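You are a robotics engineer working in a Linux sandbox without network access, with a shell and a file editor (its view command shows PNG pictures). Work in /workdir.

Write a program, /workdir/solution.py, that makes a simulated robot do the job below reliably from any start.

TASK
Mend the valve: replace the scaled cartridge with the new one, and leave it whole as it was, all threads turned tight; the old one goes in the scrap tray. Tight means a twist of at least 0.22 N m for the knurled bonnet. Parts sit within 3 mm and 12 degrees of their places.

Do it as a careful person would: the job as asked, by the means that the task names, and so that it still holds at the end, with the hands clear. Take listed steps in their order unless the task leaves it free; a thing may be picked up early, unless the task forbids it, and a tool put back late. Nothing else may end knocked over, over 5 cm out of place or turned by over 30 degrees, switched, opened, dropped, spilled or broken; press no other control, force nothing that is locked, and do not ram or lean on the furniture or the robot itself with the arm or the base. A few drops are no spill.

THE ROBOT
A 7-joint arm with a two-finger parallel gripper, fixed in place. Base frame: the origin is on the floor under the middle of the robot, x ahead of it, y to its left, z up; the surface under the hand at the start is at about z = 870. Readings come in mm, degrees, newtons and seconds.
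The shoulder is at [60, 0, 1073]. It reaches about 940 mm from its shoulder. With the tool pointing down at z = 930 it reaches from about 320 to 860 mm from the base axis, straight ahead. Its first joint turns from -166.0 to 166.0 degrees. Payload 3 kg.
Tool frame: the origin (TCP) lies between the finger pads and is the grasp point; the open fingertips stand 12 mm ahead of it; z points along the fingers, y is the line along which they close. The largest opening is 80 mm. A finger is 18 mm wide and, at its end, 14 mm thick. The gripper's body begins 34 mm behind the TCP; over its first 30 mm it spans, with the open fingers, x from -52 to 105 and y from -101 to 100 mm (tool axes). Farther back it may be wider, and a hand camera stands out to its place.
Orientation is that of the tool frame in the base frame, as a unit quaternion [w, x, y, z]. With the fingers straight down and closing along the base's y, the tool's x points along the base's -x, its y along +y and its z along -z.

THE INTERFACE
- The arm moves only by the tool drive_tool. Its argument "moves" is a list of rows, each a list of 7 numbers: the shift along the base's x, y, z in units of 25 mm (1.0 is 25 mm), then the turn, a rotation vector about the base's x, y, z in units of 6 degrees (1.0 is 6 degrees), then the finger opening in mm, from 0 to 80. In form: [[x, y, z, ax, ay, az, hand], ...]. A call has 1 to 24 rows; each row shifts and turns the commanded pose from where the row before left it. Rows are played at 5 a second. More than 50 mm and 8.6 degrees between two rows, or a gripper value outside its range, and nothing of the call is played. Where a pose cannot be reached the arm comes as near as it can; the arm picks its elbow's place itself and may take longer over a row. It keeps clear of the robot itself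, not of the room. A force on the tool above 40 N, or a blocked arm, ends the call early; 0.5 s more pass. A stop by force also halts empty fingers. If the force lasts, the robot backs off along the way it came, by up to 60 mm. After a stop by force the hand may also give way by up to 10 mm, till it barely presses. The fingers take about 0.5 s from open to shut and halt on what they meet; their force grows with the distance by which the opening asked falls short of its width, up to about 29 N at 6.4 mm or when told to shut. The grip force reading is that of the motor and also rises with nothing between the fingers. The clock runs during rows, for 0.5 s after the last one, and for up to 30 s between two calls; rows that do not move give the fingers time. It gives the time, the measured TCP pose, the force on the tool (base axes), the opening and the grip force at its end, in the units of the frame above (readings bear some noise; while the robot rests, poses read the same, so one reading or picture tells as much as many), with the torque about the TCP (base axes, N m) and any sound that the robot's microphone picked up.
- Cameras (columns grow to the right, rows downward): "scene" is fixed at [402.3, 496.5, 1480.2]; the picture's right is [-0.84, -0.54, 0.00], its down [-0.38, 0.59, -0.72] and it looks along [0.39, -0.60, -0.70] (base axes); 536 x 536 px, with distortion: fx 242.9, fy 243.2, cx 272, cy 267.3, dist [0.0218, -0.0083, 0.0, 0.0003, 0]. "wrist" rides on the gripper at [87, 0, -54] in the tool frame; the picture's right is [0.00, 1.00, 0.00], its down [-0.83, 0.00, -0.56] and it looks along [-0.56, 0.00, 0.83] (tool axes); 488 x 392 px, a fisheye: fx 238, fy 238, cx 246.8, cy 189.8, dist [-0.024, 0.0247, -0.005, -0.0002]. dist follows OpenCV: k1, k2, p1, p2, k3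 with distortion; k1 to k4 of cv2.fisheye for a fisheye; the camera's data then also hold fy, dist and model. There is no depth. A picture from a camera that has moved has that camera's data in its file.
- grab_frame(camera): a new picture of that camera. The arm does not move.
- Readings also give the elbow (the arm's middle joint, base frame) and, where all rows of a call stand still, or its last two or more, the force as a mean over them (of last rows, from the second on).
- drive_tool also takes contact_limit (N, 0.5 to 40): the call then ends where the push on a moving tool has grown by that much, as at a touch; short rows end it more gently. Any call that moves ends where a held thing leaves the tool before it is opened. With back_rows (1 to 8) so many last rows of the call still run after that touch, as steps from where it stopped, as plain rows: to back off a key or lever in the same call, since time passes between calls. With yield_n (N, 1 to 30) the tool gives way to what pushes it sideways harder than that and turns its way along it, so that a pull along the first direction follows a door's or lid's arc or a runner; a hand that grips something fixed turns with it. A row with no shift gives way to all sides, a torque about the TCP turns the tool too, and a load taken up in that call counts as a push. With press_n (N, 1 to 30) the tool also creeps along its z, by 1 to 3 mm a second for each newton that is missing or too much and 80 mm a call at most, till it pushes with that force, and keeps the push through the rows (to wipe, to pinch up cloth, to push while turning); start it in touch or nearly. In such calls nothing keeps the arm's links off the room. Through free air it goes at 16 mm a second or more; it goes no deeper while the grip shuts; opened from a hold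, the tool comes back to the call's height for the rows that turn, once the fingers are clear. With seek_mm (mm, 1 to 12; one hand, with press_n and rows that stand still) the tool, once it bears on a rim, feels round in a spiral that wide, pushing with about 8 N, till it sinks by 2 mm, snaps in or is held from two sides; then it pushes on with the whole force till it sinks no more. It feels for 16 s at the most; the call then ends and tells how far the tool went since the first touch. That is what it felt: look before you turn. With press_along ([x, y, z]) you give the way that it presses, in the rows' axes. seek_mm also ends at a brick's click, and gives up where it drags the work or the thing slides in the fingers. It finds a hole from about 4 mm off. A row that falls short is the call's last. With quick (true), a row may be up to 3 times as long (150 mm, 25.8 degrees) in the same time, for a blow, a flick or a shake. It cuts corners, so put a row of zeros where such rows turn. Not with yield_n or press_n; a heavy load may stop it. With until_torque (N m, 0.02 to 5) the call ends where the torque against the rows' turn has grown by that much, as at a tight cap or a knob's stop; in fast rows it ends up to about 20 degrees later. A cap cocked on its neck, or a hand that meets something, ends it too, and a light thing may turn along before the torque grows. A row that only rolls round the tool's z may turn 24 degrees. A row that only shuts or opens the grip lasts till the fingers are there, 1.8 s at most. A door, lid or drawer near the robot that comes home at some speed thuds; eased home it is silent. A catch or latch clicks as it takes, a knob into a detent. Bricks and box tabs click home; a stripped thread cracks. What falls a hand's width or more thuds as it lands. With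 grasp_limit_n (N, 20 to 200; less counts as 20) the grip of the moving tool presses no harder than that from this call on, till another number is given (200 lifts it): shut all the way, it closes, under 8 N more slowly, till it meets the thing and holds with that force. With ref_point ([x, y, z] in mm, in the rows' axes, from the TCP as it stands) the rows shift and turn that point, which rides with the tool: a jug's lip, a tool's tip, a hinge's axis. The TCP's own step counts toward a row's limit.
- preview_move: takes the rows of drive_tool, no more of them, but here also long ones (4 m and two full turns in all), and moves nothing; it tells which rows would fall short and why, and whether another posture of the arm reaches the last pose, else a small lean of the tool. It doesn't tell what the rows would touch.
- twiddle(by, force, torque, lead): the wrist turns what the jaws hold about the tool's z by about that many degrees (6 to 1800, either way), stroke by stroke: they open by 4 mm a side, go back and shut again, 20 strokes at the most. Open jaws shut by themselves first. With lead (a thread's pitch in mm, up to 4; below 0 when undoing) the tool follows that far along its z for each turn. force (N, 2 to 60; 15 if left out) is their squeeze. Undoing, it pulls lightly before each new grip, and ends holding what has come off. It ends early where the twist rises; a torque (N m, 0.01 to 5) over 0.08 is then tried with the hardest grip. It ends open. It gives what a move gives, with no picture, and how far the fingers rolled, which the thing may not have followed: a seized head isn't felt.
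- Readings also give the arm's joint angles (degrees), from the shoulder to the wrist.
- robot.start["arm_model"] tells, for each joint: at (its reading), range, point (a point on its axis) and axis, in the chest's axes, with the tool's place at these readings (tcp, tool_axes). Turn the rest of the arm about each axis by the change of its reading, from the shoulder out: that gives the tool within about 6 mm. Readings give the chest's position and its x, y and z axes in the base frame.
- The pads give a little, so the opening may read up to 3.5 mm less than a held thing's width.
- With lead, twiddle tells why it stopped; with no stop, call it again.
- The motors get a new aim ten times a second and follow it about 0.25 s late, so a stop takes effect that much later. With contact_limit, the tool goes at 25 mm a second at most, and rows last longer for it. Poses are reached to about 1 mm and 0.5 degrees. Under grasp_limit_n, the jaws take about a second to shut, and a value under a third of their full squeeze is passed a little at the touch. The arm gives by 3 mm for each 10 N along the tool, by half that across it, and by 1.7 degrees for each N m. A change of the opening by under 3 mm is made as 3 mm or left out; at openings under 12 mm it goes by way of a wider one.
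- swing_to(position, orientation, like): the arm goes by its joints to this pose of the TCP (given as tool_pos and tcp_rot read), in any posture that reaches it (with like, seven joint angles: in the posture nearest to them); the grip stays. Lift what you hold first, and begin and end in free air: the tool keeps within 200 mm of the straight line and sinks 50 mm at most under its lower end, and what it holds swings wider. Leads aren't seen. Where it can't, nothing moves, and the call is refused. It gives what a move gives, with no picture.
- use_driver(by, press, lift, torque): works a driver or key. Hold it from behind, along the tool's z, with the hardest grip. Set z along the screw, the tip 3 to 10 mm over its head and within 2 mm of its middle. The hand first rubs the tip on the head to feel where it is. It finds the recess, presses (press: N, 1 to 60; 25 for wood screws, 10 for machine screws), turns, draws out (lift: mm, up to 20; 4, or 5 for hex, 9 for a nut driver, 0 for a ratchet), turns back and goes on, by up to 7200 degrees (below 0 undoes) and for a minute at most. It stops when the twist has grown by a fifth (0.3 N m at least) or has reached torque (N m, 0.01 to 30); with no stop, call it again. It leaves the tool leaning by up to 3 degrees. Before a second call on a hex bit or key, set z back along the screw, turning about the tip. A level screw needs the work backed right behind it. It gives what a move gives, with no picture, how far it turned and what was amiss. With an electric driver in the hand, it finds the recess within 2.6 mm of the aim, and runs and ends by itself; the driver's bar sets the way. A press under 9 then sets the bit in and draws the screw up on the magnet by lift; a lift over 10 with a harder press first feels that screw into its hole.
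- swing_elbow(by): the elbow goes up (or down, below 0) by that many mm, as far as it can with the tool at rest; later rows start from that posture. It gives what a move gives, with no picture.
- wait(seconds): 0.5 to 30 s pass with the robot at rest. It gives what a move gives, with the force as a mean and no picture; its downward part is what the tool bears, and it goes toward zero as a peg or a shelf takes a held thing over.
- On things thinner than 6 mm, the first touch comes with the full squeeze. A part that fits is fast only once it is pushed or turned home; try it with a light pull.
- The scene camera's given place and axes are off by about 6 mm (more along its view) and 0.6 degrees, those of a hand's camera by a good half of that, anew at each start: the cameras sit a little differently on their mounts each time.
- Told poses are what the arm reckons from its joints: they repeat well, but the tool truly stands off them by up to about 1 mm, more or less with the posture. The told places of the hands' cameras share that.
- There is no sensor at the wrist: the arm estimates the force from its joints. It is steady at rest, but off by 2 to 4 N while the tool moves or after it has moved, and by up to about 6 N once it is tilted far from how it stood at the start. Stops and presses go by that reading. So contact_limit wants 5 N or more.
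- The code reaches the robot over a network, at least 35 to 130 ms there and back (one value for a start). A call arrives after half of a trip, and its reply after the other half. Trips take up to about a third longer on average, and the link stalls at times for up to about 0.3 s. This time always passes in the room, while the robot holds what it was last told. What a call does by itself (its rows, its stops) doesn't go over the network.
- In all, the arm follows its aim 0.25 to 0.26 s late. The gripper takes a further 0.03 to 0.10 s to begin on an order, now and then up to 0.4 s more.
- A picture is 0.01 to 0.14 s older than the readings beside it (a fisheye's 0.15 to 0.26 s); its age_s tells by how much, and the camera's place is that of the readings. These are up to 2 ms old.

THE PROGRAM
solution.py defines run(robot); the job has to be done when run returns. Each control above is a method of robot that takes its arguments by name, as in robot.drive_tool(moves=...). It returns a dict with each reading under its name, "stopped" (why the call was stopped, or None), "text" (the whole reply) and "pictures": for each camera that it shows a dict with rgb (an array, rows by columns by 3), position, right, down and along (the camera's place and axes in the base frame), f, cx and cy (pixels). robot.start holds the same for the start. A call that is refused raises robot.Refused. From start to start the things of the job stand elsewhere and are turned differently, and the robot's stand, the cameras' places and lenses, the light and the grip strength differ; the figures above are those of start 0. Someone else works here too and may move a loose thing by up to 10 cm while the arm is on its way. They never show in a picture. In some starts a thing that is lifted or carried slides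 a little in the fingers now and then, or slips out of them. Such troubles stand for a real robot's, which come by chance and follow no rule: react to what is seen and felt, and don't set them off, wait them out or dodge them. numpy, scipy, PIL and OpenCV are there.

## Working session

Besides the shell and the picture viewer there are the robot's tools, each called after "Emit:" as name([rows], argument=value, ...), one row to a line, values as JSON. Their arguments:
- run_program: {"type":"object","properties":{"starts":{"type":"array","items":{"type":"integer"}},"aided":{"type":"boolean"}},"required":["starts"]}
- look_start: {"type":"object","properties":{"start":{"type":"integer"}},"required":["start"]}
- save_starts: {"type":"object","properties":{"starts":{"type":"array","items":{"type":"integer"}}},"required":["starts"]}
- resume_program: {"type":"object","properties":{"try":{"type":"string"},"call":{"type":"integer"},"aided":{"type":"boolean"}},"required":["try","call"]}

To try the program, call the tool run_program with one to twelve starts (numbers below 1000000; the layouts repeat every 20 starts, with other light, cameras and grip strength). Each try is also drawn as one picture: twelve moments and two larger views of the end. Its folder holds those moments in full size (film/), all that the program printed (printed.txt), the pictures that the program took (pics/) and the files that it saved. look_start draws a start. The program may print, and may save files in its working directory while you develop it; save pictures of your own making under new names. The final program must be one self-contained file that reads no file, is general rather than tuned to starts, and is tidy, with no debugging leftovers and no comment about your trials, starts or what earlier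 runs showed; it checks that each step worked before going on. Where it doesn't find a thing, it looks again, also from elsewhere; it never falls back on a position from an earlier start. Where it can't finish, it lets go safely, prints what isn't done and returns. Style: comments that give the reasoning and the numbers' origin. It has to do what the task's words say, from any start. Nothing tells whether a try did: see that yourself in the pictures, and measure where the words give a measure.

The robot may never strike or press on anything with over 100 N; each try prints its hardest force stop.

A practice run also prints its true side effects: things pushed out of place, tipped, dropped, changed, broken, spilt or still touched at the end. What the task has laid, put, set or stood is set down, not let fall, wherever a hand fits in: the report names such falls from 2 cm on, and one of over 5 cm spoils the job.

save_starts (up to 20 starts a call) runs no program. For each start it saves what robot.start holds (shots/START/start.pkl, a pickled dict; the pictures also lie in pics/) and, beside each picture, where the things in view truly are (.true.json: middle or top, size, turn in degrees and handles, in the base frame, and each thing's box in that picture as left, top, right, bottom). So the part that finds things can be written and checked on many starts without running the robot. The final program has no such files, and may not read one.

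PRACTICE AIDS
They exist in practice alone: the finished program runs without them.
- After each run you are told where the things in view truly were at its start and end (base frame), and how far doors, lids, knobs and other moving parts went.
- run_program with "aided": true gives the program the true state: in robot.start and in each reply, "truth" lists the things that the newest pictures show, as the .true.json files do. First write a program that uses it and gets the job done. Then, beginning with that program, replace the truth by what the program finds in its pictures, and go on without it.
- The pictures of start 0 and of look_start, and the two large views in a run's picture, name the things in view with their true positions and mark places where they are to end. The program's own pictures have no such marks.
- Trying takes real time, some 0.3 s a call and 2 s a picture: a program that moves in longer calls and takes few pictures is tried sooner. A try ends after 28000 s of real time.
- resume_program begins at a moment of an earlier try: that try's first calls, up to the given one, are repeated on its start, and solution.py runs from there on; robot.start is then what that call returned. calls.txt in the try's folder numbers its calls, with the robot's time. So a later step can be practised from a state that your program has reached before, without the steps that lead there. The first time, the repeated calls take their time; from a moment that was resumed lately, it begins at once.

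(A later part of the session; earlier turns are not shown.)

View /workdir/a.png

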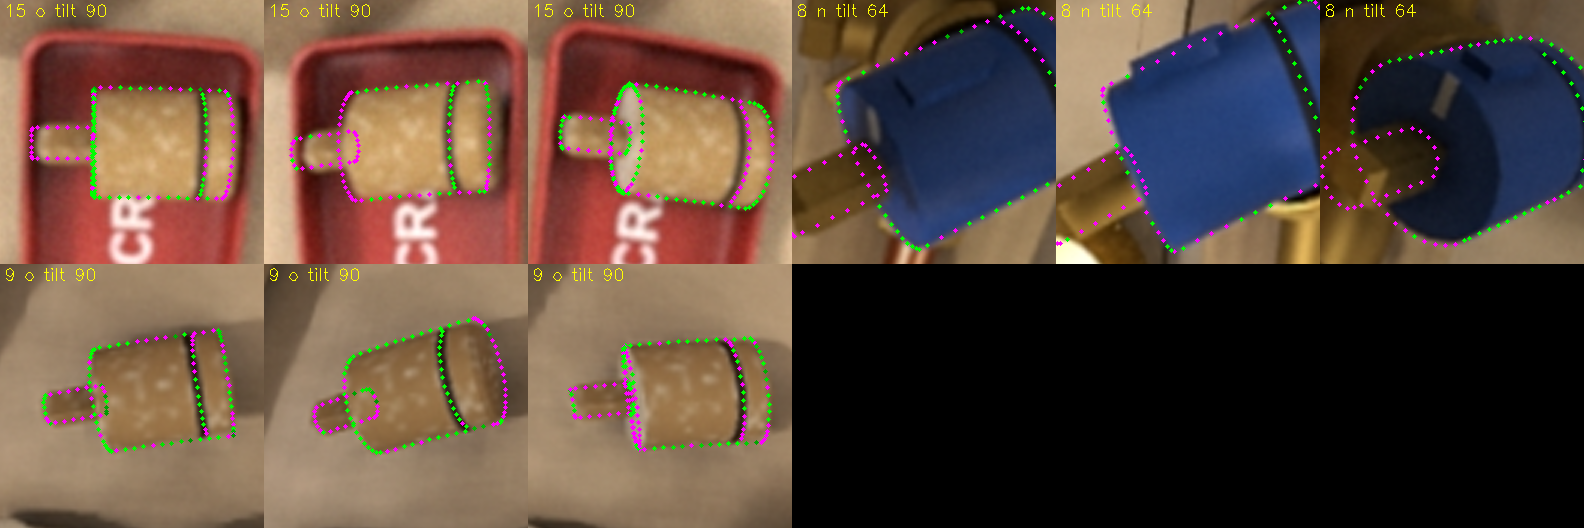

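```bash
cd /workdir; ls; wc -l src/*; cat mk.sh; cat src/a_vision.py
```

```text
a.png
aided.py
b.png
body.py
exp1.py
g1.py
g2.py
g3.py
geo.py
handv.py
lg.sh
lib.py
m_scene0.png
m_scene1.png
m_wrist0.png
m_wrist1.png
mk.sh
mont.py
mounts.pkl
pics
runs
shots
solution.py
src
src_v1
start0
t1.py
t10.py
t11.py
t12.py
t13.py
t14.py
t15.py
t16.py
t2.py
t3.py
t4.py
t5.py
t6.py
t7.py
t8.py
t9.py
tab.py
  537 src/a_vision.py
  144 src/b_arm.py
  647 src/c_job.py
   96 src/z_dev.py
 1424 total
#!/bin/sh
# mk.sh [final | drop keys...]
cd /workdir
if [ "$1" = final ]; then cat src/a_vision.py src/b_arm.py src/c_job.py > solution.py; else cat src/a_vision.py src/b_arm.py src/c_job.py src/z_dev.py > solution.py; echo "DROPS = '$*'.split()" >> solution.py; fi
python3 -c "import solution"
"""Replace the scaled cartridge of a shower valve with the new one.

The bonnet is unscrewed and parked on the bench, the old cartridge goes into
the scrap tray, the new one goes into the valve with its lug in the slot, and
the bonnet is screwed back on until the wrist feels it tight.

All things are found with the wrist camera, by fitting the outlines of
cylinders to edges in its pictures. Every step begins by looking and ends with
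a check, so a step that went wrong (a part was moved, or slipped) is simply
begun again. Units are mm, degrees, N and N m.
"""
from collections import namedtuple
from contextlib import suppress
from itertools import islice

import cv2
import numpy as np
from scipy import ndimage
from scipy.optimize import least_squares
from scipy.spatial.transform import Rotation


# ---------------------------------------------------------------- geometry

def unit(vectors):
    return vectors / (np.linalg.norm(vectors, axis=-1, keepdims=True) + 1e-9)


def wrap(angle):
    return (angle + 180) % 360 - 180


def spin(x=0.0, y=0.0, z=0.0):
    """The matrix of a rotation vector."""
    return Rotation.from_rotvec([x, y, z], degrees=True).as_matrix()


def rotation_vector(matrix):
    return Rotation.from_matrix(matrix).as_rotvec(degrees=True)


def bearing(vector):
    return np.degrees(np.arctan2(vector[1], vector[0]))


def apart(a, b):
    """The distance between two places, seen from above."""
    return np.hypot(a[0] - b[0], a[1] - b[1])


def grid(*axes):
    return np.stack(np.meshgrid(*axes, indexing="ij"), -1).reshape(-1, len(axes))


class Pose:
    """A rigid frame. `pose @ other` chains frames or carries points out of it."""

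    def __init__(self, at=(0, 0, 0), axes=np.eye(3)):
        self.at = np.array(at, float)
        self.axes = axes

    def __matmul__(self, other):
        if isinstance(other, Pose):
            return Pose(self @ other.at, self.axes @ other.axes)
        return np.asarray(other, float) @ self.axes.T + self.at

    def inverse(self):
        return Pose(-self.at @ self.axes, self.axes.T)

    def shifted(self, x=0.0, y=0.0, z=0.0):
        return Pose(self.at + (x, y, z), self.axes)

    def at_height(self, z):
        return self.shifted(z=z - self.at[2])

    @property
    def yaw(self):
        return bearing(self.axes[:, 0])

    @property
    def lean(self):
        """The angle between the frame's z and straight up."""
        return np.degrees(np.arccos(np.clip(self.axes[2, 2], -1, 1)))


# ------------------------------------------------------------------- parts
# Sizes were measured on the parts, from pictures and by touch. A part's frame
# has its origin in the middle of its underside, z up along its axis, and x
# towards the key: the cartridge's lug, or the valve's slot and blue pipe.

BENCH = 870.0           # height of the bench top, as the task gives it
NECK_TOP = BENCH + 106  # rim of the valve's bore
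CARTRIDGE_SEAT = BENCH + 72   # underside of a cartridge that is fully home
BONNET_SEAT = BENCH + 89      # underside of the bonnet when it is tight
PITCH = 2.0             # of the bonnet's thread
THREAD = 4 * 360.0      # from where the thread takes to the seat
SLEEVE_Z = 53.0         # the pipes' coloured sleeves, above the bench
SLEEVE_FROM, SLEEVE_TO = 77.1, 115.2    # and from the valve's axis
BODY_TOP, STEM_TOP = 42.0, 61.0         # of a cartridge
STEM_WIDTH = 8.5        # across the flats of its square stem
TRAY_SIZE = (130.0, 75.0)
TRAY_FLOOR, TRAY_RIM = BENCH + 4, BENCH + 22

# A cylinder from end `a` to end `b`. `channel` is the picture channel in which
# its edges are sought, and `edges` says which of them show there:
#   "outer"  the silhouette          "crown"  only its arc at end b
#   "band"   the side's outline      "rim"    the whole circle at end b
#   "ring"   the circle at end b, where the side faces the eye
Drum = namedtuple("Drum", "a b radius edges channel")

VALVE = (Drum((SLEEVE_FROM, 0, SLEEVE_Z), (SLEEVE_TO, 0, SLEEVE_Z), 7.8, "band", "blue"),
         Drum((-SLEEVE_FROM, 0, SLEEVE_Z), (-SLEEVE_TO, 0, SLEEVE_Z), 7.8, "band", "red"))
CLOSED_VALVE = VALVE + (Drum((0, 0, 89), (0, 0, 117), 25.3, "crown", "rgb"),)

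# `marks` are details that tell a part's top from its underside. `height` is
# that of its body, and `length` includes the stem; `hold` is the height at
# which the jaws best take the body.
Part = namedtuple("Part", "name body marks radius height length hold")
STEM = Drum((0, 0, BODY_TOP), (0, 0, STEM_TOP), 5.0, "outer", "rgb")
O_RING = Drum((0, 0, 8), (0, 0, 9), 17.7, "ring", "line")
SCALE = Drum((0, 0, BODY_TOP - 1), (0, 0, BODY_TOP), 17.0, "rim", "rgb")      # a white crust on the top
HOLE = Drum((0, 0, 27), (0, 0, 28), 8.6, "rim", "rgb")
BORE = Drum((0, 0, 1), (0, 0, 0), 21.5, "rim", "rgb")
# A cartridge's ends are chamfered by 1 mm.
NEW = Part("new cartridge", Drum((0, 0, 1), (0, 0, BODY_TOP - 1), 17.5, "outer", "blue"),
           (STEM, O_RING), 17.5, BODY_TOP, STEM_TOP, 32.0)
OLD = Part("old cartridge", Drum((0, 0, 1), (0, 0, BODY_TOP - 0.5), 17.6, "outer", "rgb"),
           (STEM, O_RING, SCALE), 17.5, BODY_TOP, STEM_TOP, 32.0)
BONNET = Part("bonnet", Drum((0, 0, 0), (0, 0, 28), 25.3, "outer", "rgb"), (HOLE, BORE), 25.4, 28.0, 28.0, 14.0)


def middle(part, pose):
    return pose @ (0, 0, part.height / 2)


def hull(part, pose):
    """Points on a part's two rims and at its tip."""
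    turns = np.radians(np.arange(0, 360, 20))
    rims = [(part.radius * np.cos(turn), part.radius * np.sin(turn), z) for turn in turns for z in (0, part.height)]
    return pose @ [*rims, (0, 0, part.length)]


def outline(drum, eyes, spacing):
    """Points on a drum's edges as seen from each eye, all in the part's frame.

    Returns the points, the edge's direction at each, and which of them show.
    """
    a, b = np.array(drum.a, float), np.array(drum.b, float)
    axis = unit(b - a)
    first = unit(np.cross(axis, (0, 1, 0)))
    angles = np.linspace(0, 2 * np.pi, int(2 * np.pi * drum.radius / spacing) + 6, endpoint=False)
    ring = np.outer(np.cos(angles), first) + np.outer(np.sin(angles), np.cross(axis, first))
    side = (eyes - a) @ ring.T > drum.radius
    # A line on the side is lost where that is seen at a grazing angle.
    square = (eyes - a) @ ring.T > drum.radius + 0.3 * np.linalg.norm(eyes - a, axis=1, keepdims=True)
    pieces = []
    for end, outward in ((a, -1), (b, 1)):
        face = (outward * (eyes - end) @ axis > 0)[:, None] & np.ones_like(side)
        shows = {"outer": side != face, "crown": face & ~side & (outward > 0),
                 "band": side, "rim": face & (outward > 0), "ring": square & (outward > 0)}[drum.edges]
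        pieces.append((end + drum.radius * ring, np.cross(axis, ring), shows))
    if drum.edges in ("outer", "band"):
        # The two lines along which the line of sight grazes the side.
        radial = eyes - a - np.outer((eyes - a) @ axis, axis)
        cosine = np.minimum(drum.radius / (np.linalg.norm(radial, axis=1, keepdims=True) + 1e-9), 1)
        count = int(np.linalg.norm(b - a) / spacing)
        line = a + np.outer((np.arange(count) + 0.5) / count, b - a)
        for sign in (-1, 1):
            graze = cosine * unit(radial) + sign * np.sqrt(1 - cosine ** 2) * np.cross(axis, unit(radial))
            pieces.append((line + drum.radius * graze[:, None], axis, np.tile(cosine < 1, count)))
    points = [np.broadcast_to(p, shows.shape + (3,)) for p, _, shows in pieces]
    ways = [np.broadcast_to(w, shows.shape + (3,)) for _, w, shows in pieces]
    return np.concatenate(points, 1), np.concatenate(ways, 1), np.hstack([p[2] for p in pieces])


# ------------------------------------------------------------------ vision

def sample(image, pixels):
    """Interpolated values of an image with channels, at (column, row) pixels."""
    where = [pixels[..., 1], pixels[..., 0]]
    return np.stack([ndimage.map_coordinates(image[..., c], where, order=1, mode="nearest")
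                     for c in range(image.shape[2])], -1)


class View:
    """A picture of the wrist's fisheye camera, with its place."""

    def __init__(self, picture, mount):
        told = Pose(picture["position"], np.array([picture[k] for k in ("right", "down", "along")]).T)
        self.pose = told @ mount
        self.focus = np.array([picture["f"], picture["fy"]])
        self.centre = np.array([picture["cx"], picture["cy"]])
        self.lens = np.r_[1, picture["dist"]]
        self.rgb = picture["rgb"].astype(np.float32)
        red, green, blue = cv2.split(self.rgb)
        # Linear in the colours, so that blur does not shift an edge. In "blue"
        # and "red" the thing is brighter than wood, brass and copper.
        self.channels = {"rgb": self.rgb, "blue": (blue - red)[..., None],
                         "red": (red - 2 * green)[..., None], "line": self.rgb.max(-1, keepdims=True)}
        # Masks by colour ratios, which hold in any brightness; the small
        # offsets keep out the grain of dark places.
        red, green, blue = cv2.split(cv2.GaussianBlur(self.rgb, (0, 0), 0.8))
        self.blue = (blue > 1.35 * red + 8) & (blue > 1.15 * green + 4)
        self.red = (red > 1.75 * green + 8) & (red > 1.6 * blue + 8) & (green < 1.35 * blue + 8)
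        self.brass = (blue < 0.55 * red) & ~self.red | (green > 235)    # it may glare
        # The room shows inside the lens's circle and above the gripper's body.
        rows, columns = red.shape
        self.open = np.zeros(red.shape, np.uint8)
        cv2.circle(self.open, np.int32(self.centre), int(1.03 * self.focus[0]), 1, -1)
        cv2.rectangle(self.open, (0, 0), (columns - 1, rows - 1), 0, 5)
        self.open[int(0.85 * rows):] = 0

    def hide(self, corners):
        """Leave out what lies behind a convex body close to the camera."""
        cv2.fillConvexPoly(self.open, cv2.convexHull(np.int32(self.project(corners))), 0)

    def project(self, points, correction=Pose()):
        local = (self.pose @ correction).inverse() @ points
        angle = np.arctan2(np.hypot(local[..., 0], local[..., 1]), local[..., 2])
        radius = angle * np.polyval(self.lens[::-1], angle ** 2)
        return self.centre + self.focus * unit(local[..., :2]) * radius[..., None]

    def on_plane(self, pixels, height):
        """Where the pixels' rays meet a level plane; far away if they do not."""
        offset = (np.asarray(pixels, float) - self.centre) / self.focus
        angles = np.linspace(0, 1.5, 300)
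        angle = np.interp(np.linalg.norm(offset, axis=-1, keepdims=True),
                          angles * np.polyval(self.lens[::-1], angles ** 2), angles)
        rays = np.concatenate([unit(offset) * np.sin(angle), np.cos(angle)], -1) @ self.pose.axes.T
        return self.pose.at + rays * (height - self.pose.at[2]) / np.minimum(rays[..., 2:], -0.01)

    def shows(self, pixels):
        return ndimage.map_coordinates(self.open, [pixels[..., 1], pixels[..., 0]], order=0) > 0

    def trace(self, drum, pose, spacing, shifts=np.zeros((1, 3))):
        """A drum's outline for each shift of its part: points in the part's
        frame, their pixels, the outward normals there, and which are in view."""
        points, ways, shown = outline(drum, pose.inverse() @ (self.pose.at - shifts), spacing)
        pixels = self.project(pose @ points + shifts[:, None])
        normals = unit(self.project(pose @ (points + 0.1 * ways) + shifts[:, None]) - pixels)
        normals = normals[..., ::-1] * (1, -1)
        inner = self.project(pose @ (np.add(drum.a, drum.b) / 2) + shifts[:, None])
        normals *= np.sign(np.sum((pixels - inner) * normals, -1, keepdims=True))
        return points, pixels, normals, shown & self.shows(pixels)

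    def step_across(self, channel, pixels, normals, half):
        """How much a channel falls across pixels; for "rgb" how much it changes,
        and for "line" how much darker it is there than to both sides."""
        image = self.channels[channel]
        if channel == "line":
            sides = np.minimum(sample(image, pixels - 3 * normals), sample(image, pixels + 3 * normals))
            return (sides - sample(image, pixels))[..., 0]
        change = sample(image, pixels - half * normals) - sample(image, pixels + half * normals)
        return np.linalg.norm(change, axis=-1) if channel == "rgb" else change[..., 0]

    def score(self, drum, pose, shifts, reach=2.0):
        """From 0 to 1, how well a drum's outline lies within `reach` pixels of
        edges, for each shift."""
        _, pixels, normals, shown = self.trace(drum, pose, 10.0, shifts)
        across = self.step_across(drum.channel, pixels, normals, reach)
        along = self.step_across(drum.channel, pixels, normals[..., ::-1] * (1, -1), reach)
        return np.sum(np.clip((across - abs(along)) / 40, 0, 1) * shown, 1) / np.maximum(shown.sum(1), 12)

    def find_edges(self, channel, pixels, normals, reach):
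        """The offset of the best edge along each normal, and a weight for it."""
        offsets = np.arange(-reach - 0.5, reach + 0.6, 0.5)
        normals = normals[:, None]
        steps = self.step_across(channel, pixels[:, None] + offsets[:, None] * normals, normals, 0.5)
        best = 1 + np.argmax(steps[:, 1:-1] * (1 - 0.4 * (offsets[1:-1] / reach) ** 2), 1)
        before, peak, after = (steps[np.arange(len(best)), best + k] for k in (-1, 0, 1))
        # Grain makes steps of up to 6 grey levels; a clear edge has 20 or more.
        found = (peak >= np.maximum(before, after)) & (peak > 6)
        between = 0.25 * (before - after) / np.minimum(before - 2 * peak + after, -1e-6)
        # The parts are darker than the bench, whose light spills 0.3 px over them.
        return found * (offsets[best] + between + 0.3), found * np.minimum(peak / 20, 1)


# `support` is the share of the outline that lies on a clear edge.
Fit = namedtuple("Fit", "pose support correction")


def fit(drums, pose, views, spread, pivot=None, reaches=(5, 3, 2), mount_spread=(0,) * 6):
    """Move a part's pose until its outline lies on the edges in the views.

    `spread` says how far it is expected to shift along and turn about the axes
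    of `pivot` (0: not at all), and `mount_spread` the same for the camera on
    its mount. `reaches` are the pixels searched on each side, round by round.
    """
    pivot = pivot or Pose(pose.at)
    local = pivot.inverse() @ pose
    spread = np.array([*spread, *mount_spread], float)
    free = spread > 0

    def unpack(x):
        d = np.zeros(12)
        d[free] = x * spread[free]
        return pivot @ Pose(d[:3], spin(*d[3:6])) @ local, Pose(d[6:9], spin(*d[9:]))

    def misses(x):
        moved, correction = unpack(x)
        return np.concatenate([np.sum((view.project(moved @ points, correction) - edges) * normals, 1)
                               for view, points, edges, normals, _ in matches])

    def cost(x):
        # Edges that belong to something else count no more than a near miss.
        miss = misses(x)
        return np.r_[weights * miss / np.hypot(1, 2 * miss / reach), x]

    x = np.zeros(free.sum())
    for reach in reaches:
        moved, correction = unpack(x)
        matches = []
        for view in views:
            for drum in drums:
                points, _, normals, shown = view.trace(drum, moved, 3.0)
                points, normals = points[shown], normals[shown]
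                pixels = view.project(moved @ points, correction)
                offsets, weights = view.find_edges(drum.channel, pixels, normals, reach)
                matches.append((view, points, pixels + offsets[:, None] * normals, normals, weights))
        weights = np.concatenate([match[-1] for match in matches])
        x = least_squares(cost, x, max_nfev=15).x
    moved, correction = unpack(x)
    # A few points at the picture's border must not pass for a whole outline.
    return Fit(moved, np.sum(weights * (abs(misses(x)) < 1.2)) / max(len(weights), 24), correction)


def blobs(mask, least):
    """The pixels of each patch of a mask that has at least so many."""
    count, labels = cv2.connectedComponents(mask.astype(np.uint8))
    sizes = np.bincount(labels.ravel())
    return [np.argwhere(labels == k)[:, ::-1] for k in range(1, count) if sizes[k] >= least]


def find_valve(view):
    """The valve's pose, from a blue and a red sleeve the right distance apart."""
    blue, red = ([view.on_plane(blob.mean(0), BENCH + SLEEVE_Z) for blob in blobs(mask, 12)]
                 for mask in (view.blue, view.red))
    fits = []
    for cold in blue:
        for hot in red:
            # The bonnet may hide a part of the far sleeve, hence the wide margin.
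            if abs(apart(cold, hot) - SLEEVE_FROM - SLEEVE_TO) < 28 and apart(cold, (0, 0)) < 1000:
                guess = Pose((cold + hot) / 2, spin(z=bearing(cold - hot))).at_height(BENCH)
                fits.append(fit(VALVE, guess, [view], (10, 10, 0, 0, 0, 5), reaches=(9, 6, 3, 2)))
    best = max(fits, key=lambda found: found.support, default=None)
    return best.pose if best and best.support > 0.55 else None


def calibrate(pictures, valve):
    """Fit the valve's pose and the camera's mount to pictures at several headings.

    An offset of the camera turns with the hand and the valve does not, which
    tells the two apart.
    """
    # Each picture alone shows the valve displaced by the camera's offset,
    # which can reach 10 mm: too far for the edges of all to be matched at once.
    shifts = grid(np.arange(-24, 25, 2.0), np.arange(-24, 25, 2.0), np.arange(-15, 16, 3.0))
    equations, displacements = [], []
    for picture in pictures:
        view = View(picture, Pose())
        shift = shifts[np.argmax(sum(view.score(drum, valve, shifts) for drum in CLOSED_VALVE))]
        alone = fit(CLOSED_VALVE, valve.shifted(*shift), [view], (3, 3, 3, 0, 0, 2))
        equations.append(np.hstack([np.eye(3, 2), -view.pose.axes]))
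        displacements.append(alone.pose.at - valve.at)
    x, y, *offset = np.linalg.lstsq(np.vstack(equations), np.hstack(displacements), rcond=None)[0]
    found = fit(CLOSED_VALVE, valve.shifted(x, y), [View(picture, Pose(offset)) for picture in pictures],
                (5, 5, 0, 0, 0, 3), reaches=(6, 4, 2, 2), mount_spread=(3, 3, 3, 0.35, 0.35, 0.35))
    return found._replace(correction=Pose(offset) @ found.correction)


def find_tray(view):
    """The tray's pose, with x along it: the red patch that has its size."""
    for blob in blobs(view.red, 150):
        places = view.on_plane(blob, TRAY_RIM - 3)[:, :2].astype(np.float32)
        centre, sides, angle = cv2.minAreaRect(places)
        if np.all(abs(np.sort(sides)[::-1] - TRAY_SIZE) < 14):
            return Pose((*centre, TRAY_FLOOR), spin(z=angle + 90 * (sides[1] > sides[0])))
    return None


def cartridge_in(view, valve):
    """The cartridge whose top shows in the valve. None if there is only brass:
    the bonnet is on, or the bore is empty."""
    ring = [(13 * np.cos(turn), 13 * np.sin(turn), BODY_TOP) for turn in np.arange(0, 6.2, 0.2)]
    red, _, blue = np.median(sample(view.rgb, view.project(valve.at_height(CARTRIDGE_SEAT) @ ring)), 0)
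    # Blue over red is 0.35 for brass, 0.85 for the scale and 2.7 for the new plastic.
    return NEW if blue > 1.5 * red else OLD if blue > 0.6 * red else None


def height_on_valve(view, valve, part, seat):
    """How far above its seat a part stands in or on the valve, to 2 mm; None
    if it does not. Only the far edge of its top is sure to show."""
    drums = [part.body._replace(edges="crown", channel="rgb"), *([HOLE] if part is BONNET else [])]
    fits = [fit(drums, valve.at_height(seat + z), [view], (0.7, 0.7, 3, 0, 0, 0), reaches=(3, 2))
            for z in range(0, 16, 4)]
    found = max(fits, key=lambda one: one.support)
    return found.pose.at[2] - seat if found.support > 0.4 else None


def coloured_like(view, part):
    return view.blue if part is NEW else view.brass if part is BONNET else ~(view.blue | view.red)


def change(view, earlier):
    """From 0 to 1, how much each pixel differs from a picture taken at the same pose."""
    now, then = (np.log(cv2.GaussianBlur(one.rgb, (0, 0), 1) + 10) for one in (view, earlier))
    now -= np.median(now - then, axis=(0, 1))
    # Poses repeat to a pixel, so only what exceeds the neighbours counts.
    around = np.ones((3, 3))
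    excess = np.maximum(now - cv2.dilate(then, around), cv2.erode(then, around) - now).max(-1)
    return np.clip(excess / 0.15, 0, 1)


def leads(part, views, earlier, centre):
    """Places where several wide views agree that a part may be, the likeliest first."""
    places = disc(centre, 440, 5, BENCH + np.arange(16, 130, 8))
    places = places[apart(places.T, (0, 0)) < 860]
    votes = []
    for view, then in zip(views, earlier):
        sign = coloured_like(view, part) * view.open * (1.0 if part is NEW else change(view, then))
        votes.append(sample(cv2.GaussianBlur(sign, (0, 0), 6)[..., None], view.project(places))[:, 0])
    votes = np.prod(np.array(votes) + 0.05, 0)
    while votes.max() > 0.002:
        place = places[np.argmax(votes)]
        yield place
        votes[apart(places.T, place) < 35] = 0


def disc(centre, radius, step, heights):
    """Places on a grid within a circle, at some heights."""
    steps = np.arange(-radius, radius + 1, step)
    places = grid(steps + centre[0], steps + centre[1], heights)
    return places[apart(places.T, centre) <= radius]


def guesses(views, part, leans, middles, reach):
    """Rough poses of a part with one of some leans and its middle at one of
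    some places: the best first, and each unlike those before."""
    for view in views:
        share = cv2.blur(coloured_like(view, part).astype(np.float32), (15, 15))
        middles = middles[sample(share[..., None], view.project(middles))[:, 0] > 0.4]
    if not len(middles):
        return
    poses = [Pose(axes=spin(z=yaw) @ spin(y=lean)) @ Pose((0, 0, -part.height / 2))
             for lean in leans for yaw in range(0, 360, 15 if lean % 180 else 360)]
    axes = np.array([pose.axes[:, 2] for pose in poses])
    scores = np.array([sum(view.score(part.body, pose, middles, reach) for view in views) for pose in poses])
    while scores.max() > 0:
        which, where = np.unravel_index(np.argmax(scores), scores.shape)
        yield poses[which].shifted(*middles[where])
        scores[np.ix_(abs(axes @ axes[which]) > 0.9, np.linalg.norm(middles - middles[where], axis=1) < 10)] = 0


def fit_either_way(views, part, pose, spread, reaches):
    """Fit a part's body, then its marks too, as it is and turned end for end."""
    centre = Pose((0, 0, part.height / 2))
    pose = fit([part.body], pose, views, spread, pose @ centre, reaches).pose
    return [fit([part.body, *part.marks], one, views, spread, one @ centre, (4, 3, 2))
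            for one in (pose, pose @ Pose((0, 0, part.height), spin(y=180)))]


def find_standing(view, part, place):
    """The pose of a part that still stands upright at about a place, from one view."""
    rough = guesses([view], part, [0], disc(place, 18, 3, [place[2]]), 2)
    fits = [fit([part.body], pose, [view], (4, 4, 1, 0, 0, 0)) for pose in islice(rough, 3)]
    best = max(fits, key=lambda found: found.support, default=None)
    return best.pose if best and best.support > 0.52 else None


def find_fallen(views, part, place):
    """The pose of a part that lies near a place in any way, on the bench or
    on something else, from views on all sides of it."""
    heights = place[2] + np.arange(-24, 25, 6)
    rough = guesses(views, part, range(0, 91, 18), disc(place, 24, 4, heights[heights > BENCH + 10]), 3)
    fits = [found for pose in islice(rough, 8)
            for found in fit_either_way(views, part, pose, (5, 5, 5, 15, 15, 0), (6, 4, 3))]
    best = max(fits, key=lambda found: found.support, default=None)
    return best.pose if best and best.support > 0.4 else None


def find_key(view, pose):
    """The upright new cartridge's pose, turned so that x points to its lug.

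    A white stripe on the top marks the lug. Returns None if it does not show.
    """
    angles = np.arange(360.0)
    radii, turns = np.meshgrid(np.arange(9.5, 16, 1.0), np.radians(angles), indexing="ij")
    points = pose @ np.stack([radii * np.cos(turns), radii * np.sin(turns), np.full_like(radii, BODY_TOP)], -1)
    whiteness = sample(view.rgb, view.project(points)).min(-1)
    # The stem, whose end may glint, hides what lies behind it.
    hidden = np.zeros(radii.shape, bool)
    for height in np.linspace(BODY_TOP, STEM_TOP, 6):
        hidden |= np.linalg.norm(view.project(points) - view.project(pose @ (0, 0, height)), axis=-1) \
            < 7 * view.focus[0] / np.linalg.norm(pose @ (0, 0, height) - view.pose.at)
    profile = np.sum((whiteness - np.median(whiteness)) * ~hidden, 0) / np.maximum(np.sum(~hidden, 0), 2)
    # The stripe is 3 mm wide: about 14 degrees of this ring.
    ridge = ndimage.gaussian_filter1d(profile, 4, mode="wrap") - ndimage.gaussian_filter1d(profile, 20, mode="wrap")
    best = np.argmax(ridge)
    rival = ridge[abs(wrap(angles - best)) > 30].max()
    if ridge[best] < max(12, 2 * rival):
        return None
    return pose @ Pose(axes=spin(z=angles[best]))


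class Clutter:
    """A map of where the bench is not bare, from one view."""

    CELL = 4.0

    def __init__(self, view, centre):
        steps = np.arange(-440, 441, self.CELL)
        self.corner = centre[:2] + steps[0]
        self.places = grid(steps + centre[0], steps + centre[1], [BENCH]).reshape(len(steps), len(steps), 3)
        pixels = view.project(self.places)
        # The tint does not depend on light and shade; the median wipes out
        # grain and thin lines such as joints in the top.
        colour = cv2.medianBlur(sample(view.rgb, pixels), 5) + 8
        tint = np.log(colour[..., 0] / colour[..., 2])
        # Most of what lies round the valve is bench, so that gives the bench's tint.
        tint -= np.median(tint[np.linalg.norm(self.places - centre, axis=-1) < 200])
        # Stone, cloth and paper are greyer than wood, but so is wood in glare.
        self.map = (tint < np.where(colour[..., 0] > 255, -0.22, -0.10)) | (tint > 0.18) | ~view.shows(pixels)
        # The tray and the new cartridge are kept track of by themselves.
        tracked = cv2.dilate((view.blue | view.red).astype(np.float32), np.ones((7, 7)))
        self.map &= sample(tracked[..., None], pixels)[..., 0] < 0.5

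    def under(self, points):
        """Which of the points lie over clutter."""
        cells = (points[:, :2] - self.corner) / self.CELL
        return ndimage.map_coordinates(self.map, cells.T, order=0, cval=1)

    def mark(self, place, radius):
        self.map |= apart(self.places.T, place).T < radius

    def room(self):
        """For each place of the map, its distance from the nearest clutter."""
        return ndimage.distance_transform_edt(~self.map) * self.CELL
```

```bash
cd /workdir; cat src/b_arm.py; cat src/z_dev.py
```

```text
# --------------------------------------------------------------------- arm

class Mishap(Exception):
    """A step did not work out and has to be begun again."""


DOWN = np.diag([-1.0, 1.0, -1.0])   # the tool's axes, pointing down at heading 0
SWING = 135.0   # the hand turns this far to either side of its easy heading


def hand(at, heading, tilt=0.0):
    """A tool pose: pointing down, turned about the vertical by `heading`, and
    tilted about the line of the jaws (above 0 lifts the camera's side)."""
    return Pose(at, spin(z=heading) @ DOWN @ spin(y=tilt))


def easy_heading(at):
    """The heading at which the last joint stands in the middle of its range."""
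    return bearing(at) + 45


def heading_of(tool):
    """A tool pose's heading, counted the way round that the last joint allows."""
    easy = easy_heading(tool.at)
    return easy + wrap(bearing(tool.axes[:, 1]) - 90 - easy)


def strain(tool):
    return abs(heading_of(tool) - easy_heading(tool.at))


def finger_points(opening):
    """The corners of each finger in the tool frame, from the sizes in the task."""
    return np.array([[(x, side * (opening / 2 + out), z) for x in (-9, 9)
                      for out, z in ((0, 12), (14, 12), (26, -20), (0, -20))] for side in (-1, 1)])


def hand_points(opening):
    """Points on the hand and the wrist in the tool frame."""
    body = grid(np.linspace(-52, 52, 7), np.linspace(-101, 101, 15), [-34, -64, -94])
    camera = grid([70, 88, 105], [-25, 0, 25], [-54, -85])
    wrist = [(55 * np.cos(turn), 55 * np.sin(turn), z) for turn in np.arange(0, 6.2, 0.52) for z in (-130, -170, -210)]
    return np.vstack([body, camera, wrist, *finger_points(opening)])


class Arm:
    """Turns poses into rows for drive_tool, and watches the grip."""

    def __init__(self, robot):
        self.robot = robot
        self.reading = robot.start
        self.opening = 80.0
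        self.gripped = None     # width of what the jaws hold

    @property
    def pose(self):
        w, x, y, z = self.reading["tcp_rot"]
        return Pose(self.reading["tool_pos"], Rotation.from_quat([x, y, z, w]).as_matrix())

    def rows(self, steps):
        """Steps (shift, rotation vector) in the units of drive_tool."""
        return [[float(v) for v in (*np.divide(step[:3], 25), *np.divide(step[3:], 6), self.opening)]
                for step in steps]

    def play(self, steps, **stops):
        """Play steps. False if one of `stops` ended them."""
        for first in range(0, len(steps), 24):
            self.reading = self.robot.drive_tool(moves=self.rows(steps[first:first + 24]), **stops)
            if self.gripped and self.reading["grip_width"] < self.gripped - 4:
                self.gripped = None
                raise Mishap("the part slipped out of the fingers")
            if self.reading["stopped"]:
                if not stops:
                    raise Mishap(self.reading["stopped"])
                return False
        return True

    def way(self, target, step, turn):
        """Steps straight to a tool pose, of at most `step` mm and `turn` degrees."""
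        start = self.pose
        ends = np.array([[heading_of(p), *rotation_vector(hand(p.at, heading_of(p)).axes.T @ p.axes)]
                         for p in (start, target)])
        count = int(max(np.linalg.norm(target.at - start.at) / step, np.linalg.norm(ends[1] - ends[0]) / turn)) + 1
        axes = [spin(z=heading) @ DOWN @ spin(*lean) for heading, *lean in np.linspace(*ends, count + 1)]
        return [(*(target.at - start.at) / count, *rotation_vector(b @ a.T)) for a, b in zip(axes, axes[1:])]

    def reaches(self, target):
        return "would fall short" not in self.robot.preview_move(moves=self.rows(self.way(target, 90, 20)))

    def goto(self, target, step=45.0, **stops):
        # The arm lags its aim, and the pictures lag the arm: end on a still row.
        return self.play(self.way(target, step, 8) + [np.zeros(6)], **stops)

    def settle(self, target, point=(0, 0, 0)):
        """Go to a pose, and correct it for a point of the tool. About half of
        the error is play in the joints, which changes with the next move."""
        self.goto(target, step=20)
        self.play([(*(target @ point - self.pose @ point) / 2, 0, 0, 0)])

    def feel_down(self, height, step=1.5):
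        """Sink to a height of the TCP, or until something bears the tool.

        The force reading is noisy, so a touch counts only if a second push
        gains no ground.
        """
        for _ in range(6):
            before = self.pose.at[2]
            count = int(abs(before - height) / step) + 1
            if self.play([(0, 0, (height - before) / count, 0, 0, 0)] * count, contact_limit=6):
                break
            if before - self.pose.at[2] < 0.7:
                break

    def rise(self, by, step=10.0, rest=0):
        """Shift the aim up (or down). Against something fixed, that is a push."""
        count = int(abs(by) / step) + 1
        self.play([(0, 0, by / count, 0, 0, 0)] * count + [np.zeros(6)] * rest)

    def roll(self, by, step=23.9, rest=0, **stops):
        """Turn about the vertical through the TCP; returns how far it went."""
        before = heading_of(self.pose)
        count = int(abs(by) / step - 1e-6) + 1
        self.play([(0, 0, 0, 0, 0, by / count)] * count + [np.zeros(6)] * rest, **stops)
        return heading_of(self.pose) - before

    def open(self, opening):
        self.gripped = None
        self.opening = opening
        self.play([np.zeros(6)] * 2)

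    def grip(self, width):
        """Shut the jaws on something of a known width."""
        self.opening = 0.0
        self.play([np.zeros(6)] * 2)
        if abs(self.reading["grip_width"] - width) > 3.6:    # the pads give by up to 3.5 mm
            raise Mishap("the jaws did not close on the part")
        self.gripped = self.reading["grip_width"]

    def load(self):
        """The upward force on the tool, as a mean over some still rows."""
        self.play([np.zeros(6)] * 3)
        return self.reading["mean force"][2]


# ---- development harness (not part of the final program)
import pickle, sys, traceback
_run = run
_log = None
def LOG(*a):
    print(*a, file=_log); _log.flush()
def _f(x):
    if isinstance(x, Fit): return f'Fit({_f(x.pose)} sup {x.support:.2f})'
    if isinstance(x, Pose): return f'<{np.round(x.at,1).tolist()} yaw {x.yaw:.1f} lean {x.lean:.1f}>'
    if isinstance(x, Part): return x.name
    if isinstance(x, Grasp): return 'Grasp'+_f(x.tool)+f' h {heading_of(x.tool):.0f}'
    if isinstance(x, (float, np.floating)): return f'{x:.2f}'
    if isinstance(x, np.ndarray): return str(np.round(x).tolist())
    if isinstance(x, (int, str, bool, type(None))): return str(x)
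    return '.'
class Proxy:
    def __init__(s, r):
        s.r = r; s.start = r.start; s.Refused = r.Refused; s.T = {}; s.n = 0; s.last = r.start; s.job = None; s.calls = 0
    def __getattr__(s, name):
        def call(**k):
            r = getattr(s.r, name)(**k); s.calls += 1
            for x in r.get('truth', []): s.T[x['name']] = x
            tr = ' '.join(f"{n[0].upper()}{[int(v) for v in s.T[n]['centre']]}{s.T[n]['yaw']:.0f}/{s.T[n]['tilt']}".replace(' ', '') for n in ('knurled bonnet', 'scaled cartridge', 'new cartridge') if n in s.T)
            if 'shower valve' in s.T: tr += f" V{[int(v) for v in s.T['shower valve']['centre']]}{s.T['shower valve']['yaw']:.0f}".replace(', ', ',')
            if name == 'grab_frame':
                s.n += 1; j = s.job
                pickle.dump(dict(pic=r['pictures']['wrist'], truth=dict(s.T), mount=(j.mount.at, j.mount.axes), tool=(j.arm.pose.at, j.arm.pose.axes), valve=j.valve and (j.valve.at, j.valve.axes), held=j.held and (j.held.part.name, j.held.grip.at, j.held.grip.axes), who=sys._getframe(3).f_code.co_name, w=j.arm.reading['grip_width']), open(f'{s.n:02d}.pkl', 'wb'))
                LOG(f'#{s.calls} PIC {s.n}', tr)
            elif 'tool_pos' in r:
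                s.last = r; w, x, y, z = r['tcp_rot']; P = Pose(r['tool_pos'], Rotation.from_quat([x, y, z, w]).as_matrix())
                LOG(f"#{s.calls} t{r['t']} {len(k.get('moves', []))}r", ','.join(a[:5] for a in k if a != 'moves'), r['tool_pos'], f'h{heading_of(P):.1f} l{180-P.lean:.1f} F', r['ft_force'], 'Mz', r['moment'][2], 'w', r['grip_width'], tr, (r['stopped'] or '')[:70])
            return r
        return call
def _wrap(cls, name):
    f = getattr(cls, name)
    def g(self, *a, **k):
        LOG('>>', name, *map(_f, a))
        try: r = f(self, *a, **k)
        except Mishap as m: LOG('!!', name, m); raise
        extra = ''
        if name in ('check_grip', 'close_on') and self.held: extra = 'grip ' + _f(self.held.grip) + str(np.round(self.held.grip.axes[:, 2], 3)) + ' part ' + _f(self.held_pose())
        if name in ('bring_over_valve', 'look_at_valve', 'get_bearings'): extra = 'valve ' + _f(self.valve)
        if name == 'get_bearings': extra += ' mount ' + str(np.round(self.mount.at, 1))
        if name == 'look_at_tray': extra = _f(self.tray)
        LOG('<<', name, _f(r), extra); return r
    g.__name__ = name; setattr(cls, name, g)
for _n in ('get_bearings look_at_valve is_home examine locate look_at_tray check_grip handiest close_on pick set_down park feed loosen unscrew screw_down tighten take_off_bonnet scrap_old_cartridge fit_new_cartridge put_on_bonnet recover stand_up bring_over_valve check_scrap').split():
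    if hasattr(Job, _n): _wrap(Job, _n)
_fit = fit
def fit(*a, **k):
    r = _fit(*a, **k)
    who = sys._getframe(1).f_code.co_name
    if who in ('check_grip', 'bring_over_valve', 'pick', 'find_standing', 'find_fallen'): LOG('     fit', who, _f(r))
    return r
_init = Job.__init__
def _init2(self, robot):
    _init(self, robot); robot.job = self
Job.__init__ = _init2
_cal = calibrate
def calibrate(*a):
    r = _cal(*a); LOG('<< calibrate', _f(r)); return r
_hov = height_on_valve
def height_on_valve(*a):
    r = _hov(*a); LOG('<< height_on_valve', _f(a[2]), _f(r)); return r
DROPS = ()
_travel = Job.travel
def _dropping_travel(self, tool):
    key = self.held and (self.held.part.name[0] + ('2' if self.held.part is BONNET and self.unscrewed == THREAD else ''))
    if key in _todo and apart(tool.at, self.arm.pose.at) > 50:
        _todo.remove(key); height = max(self.clear_height(self.arm.pose), self.clear_height(tool))
        self.arm.goto(self.arm.pose.at_height(height), 25)
        rows = self.arm.rows(self.arm.way(tool.at_height(height), 25, 8)); k = int(_rng.uniform(0, 1) * len(rows))
        rows = rows[:k + 3]
        for r in rows[k:]: r[6] = self.arm.gripped + 10
        rows += [[0, 0, 0, 0, 0, 0, self.arm.gripped + 10]] * 2
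        LOG('DROP', key, k); print('DROP', key)
        for i in range(0, len(rows), 24): self.arm.reading = self.robot.drive_tool(moves=rows[i:i + 24])
        self.arm.play([np.zeros(6)] * 4)
    return _travel(self, tool)
Job.travel = _dropping_travel
GUIDED = False
_leads = leads
def leads(part, views, earlier, centre):
    found = list(islice(_leads(part, views, earlier, centre), 6))
    t = _proxy.T.get({'o': 'scaled cartridge', 'n': 'new cartridge', 'b': 'knurled bonnet'}[part.name[0]])
    LOG('LEADS', part.name, [np.round(p).tolist() for p in found], 'truth', t and t['centre'])
    return iter([np.array(t['centre'])] if GUIDED and views is not earlier else found)
def run(robot):
    global _proxy, _log, _rng, _todo
    _rng = np.random.default_rng(int(abs(robot.start['tool_pos'][0]) * 10) + int(robot.start['pictures']['wrist']['rgb'][100].sum()))
    _todo = list(DROPS)
    _log = open('log.txt', 'w')
    _proxy = Proxy(robot)
    _run(_proxy)
```

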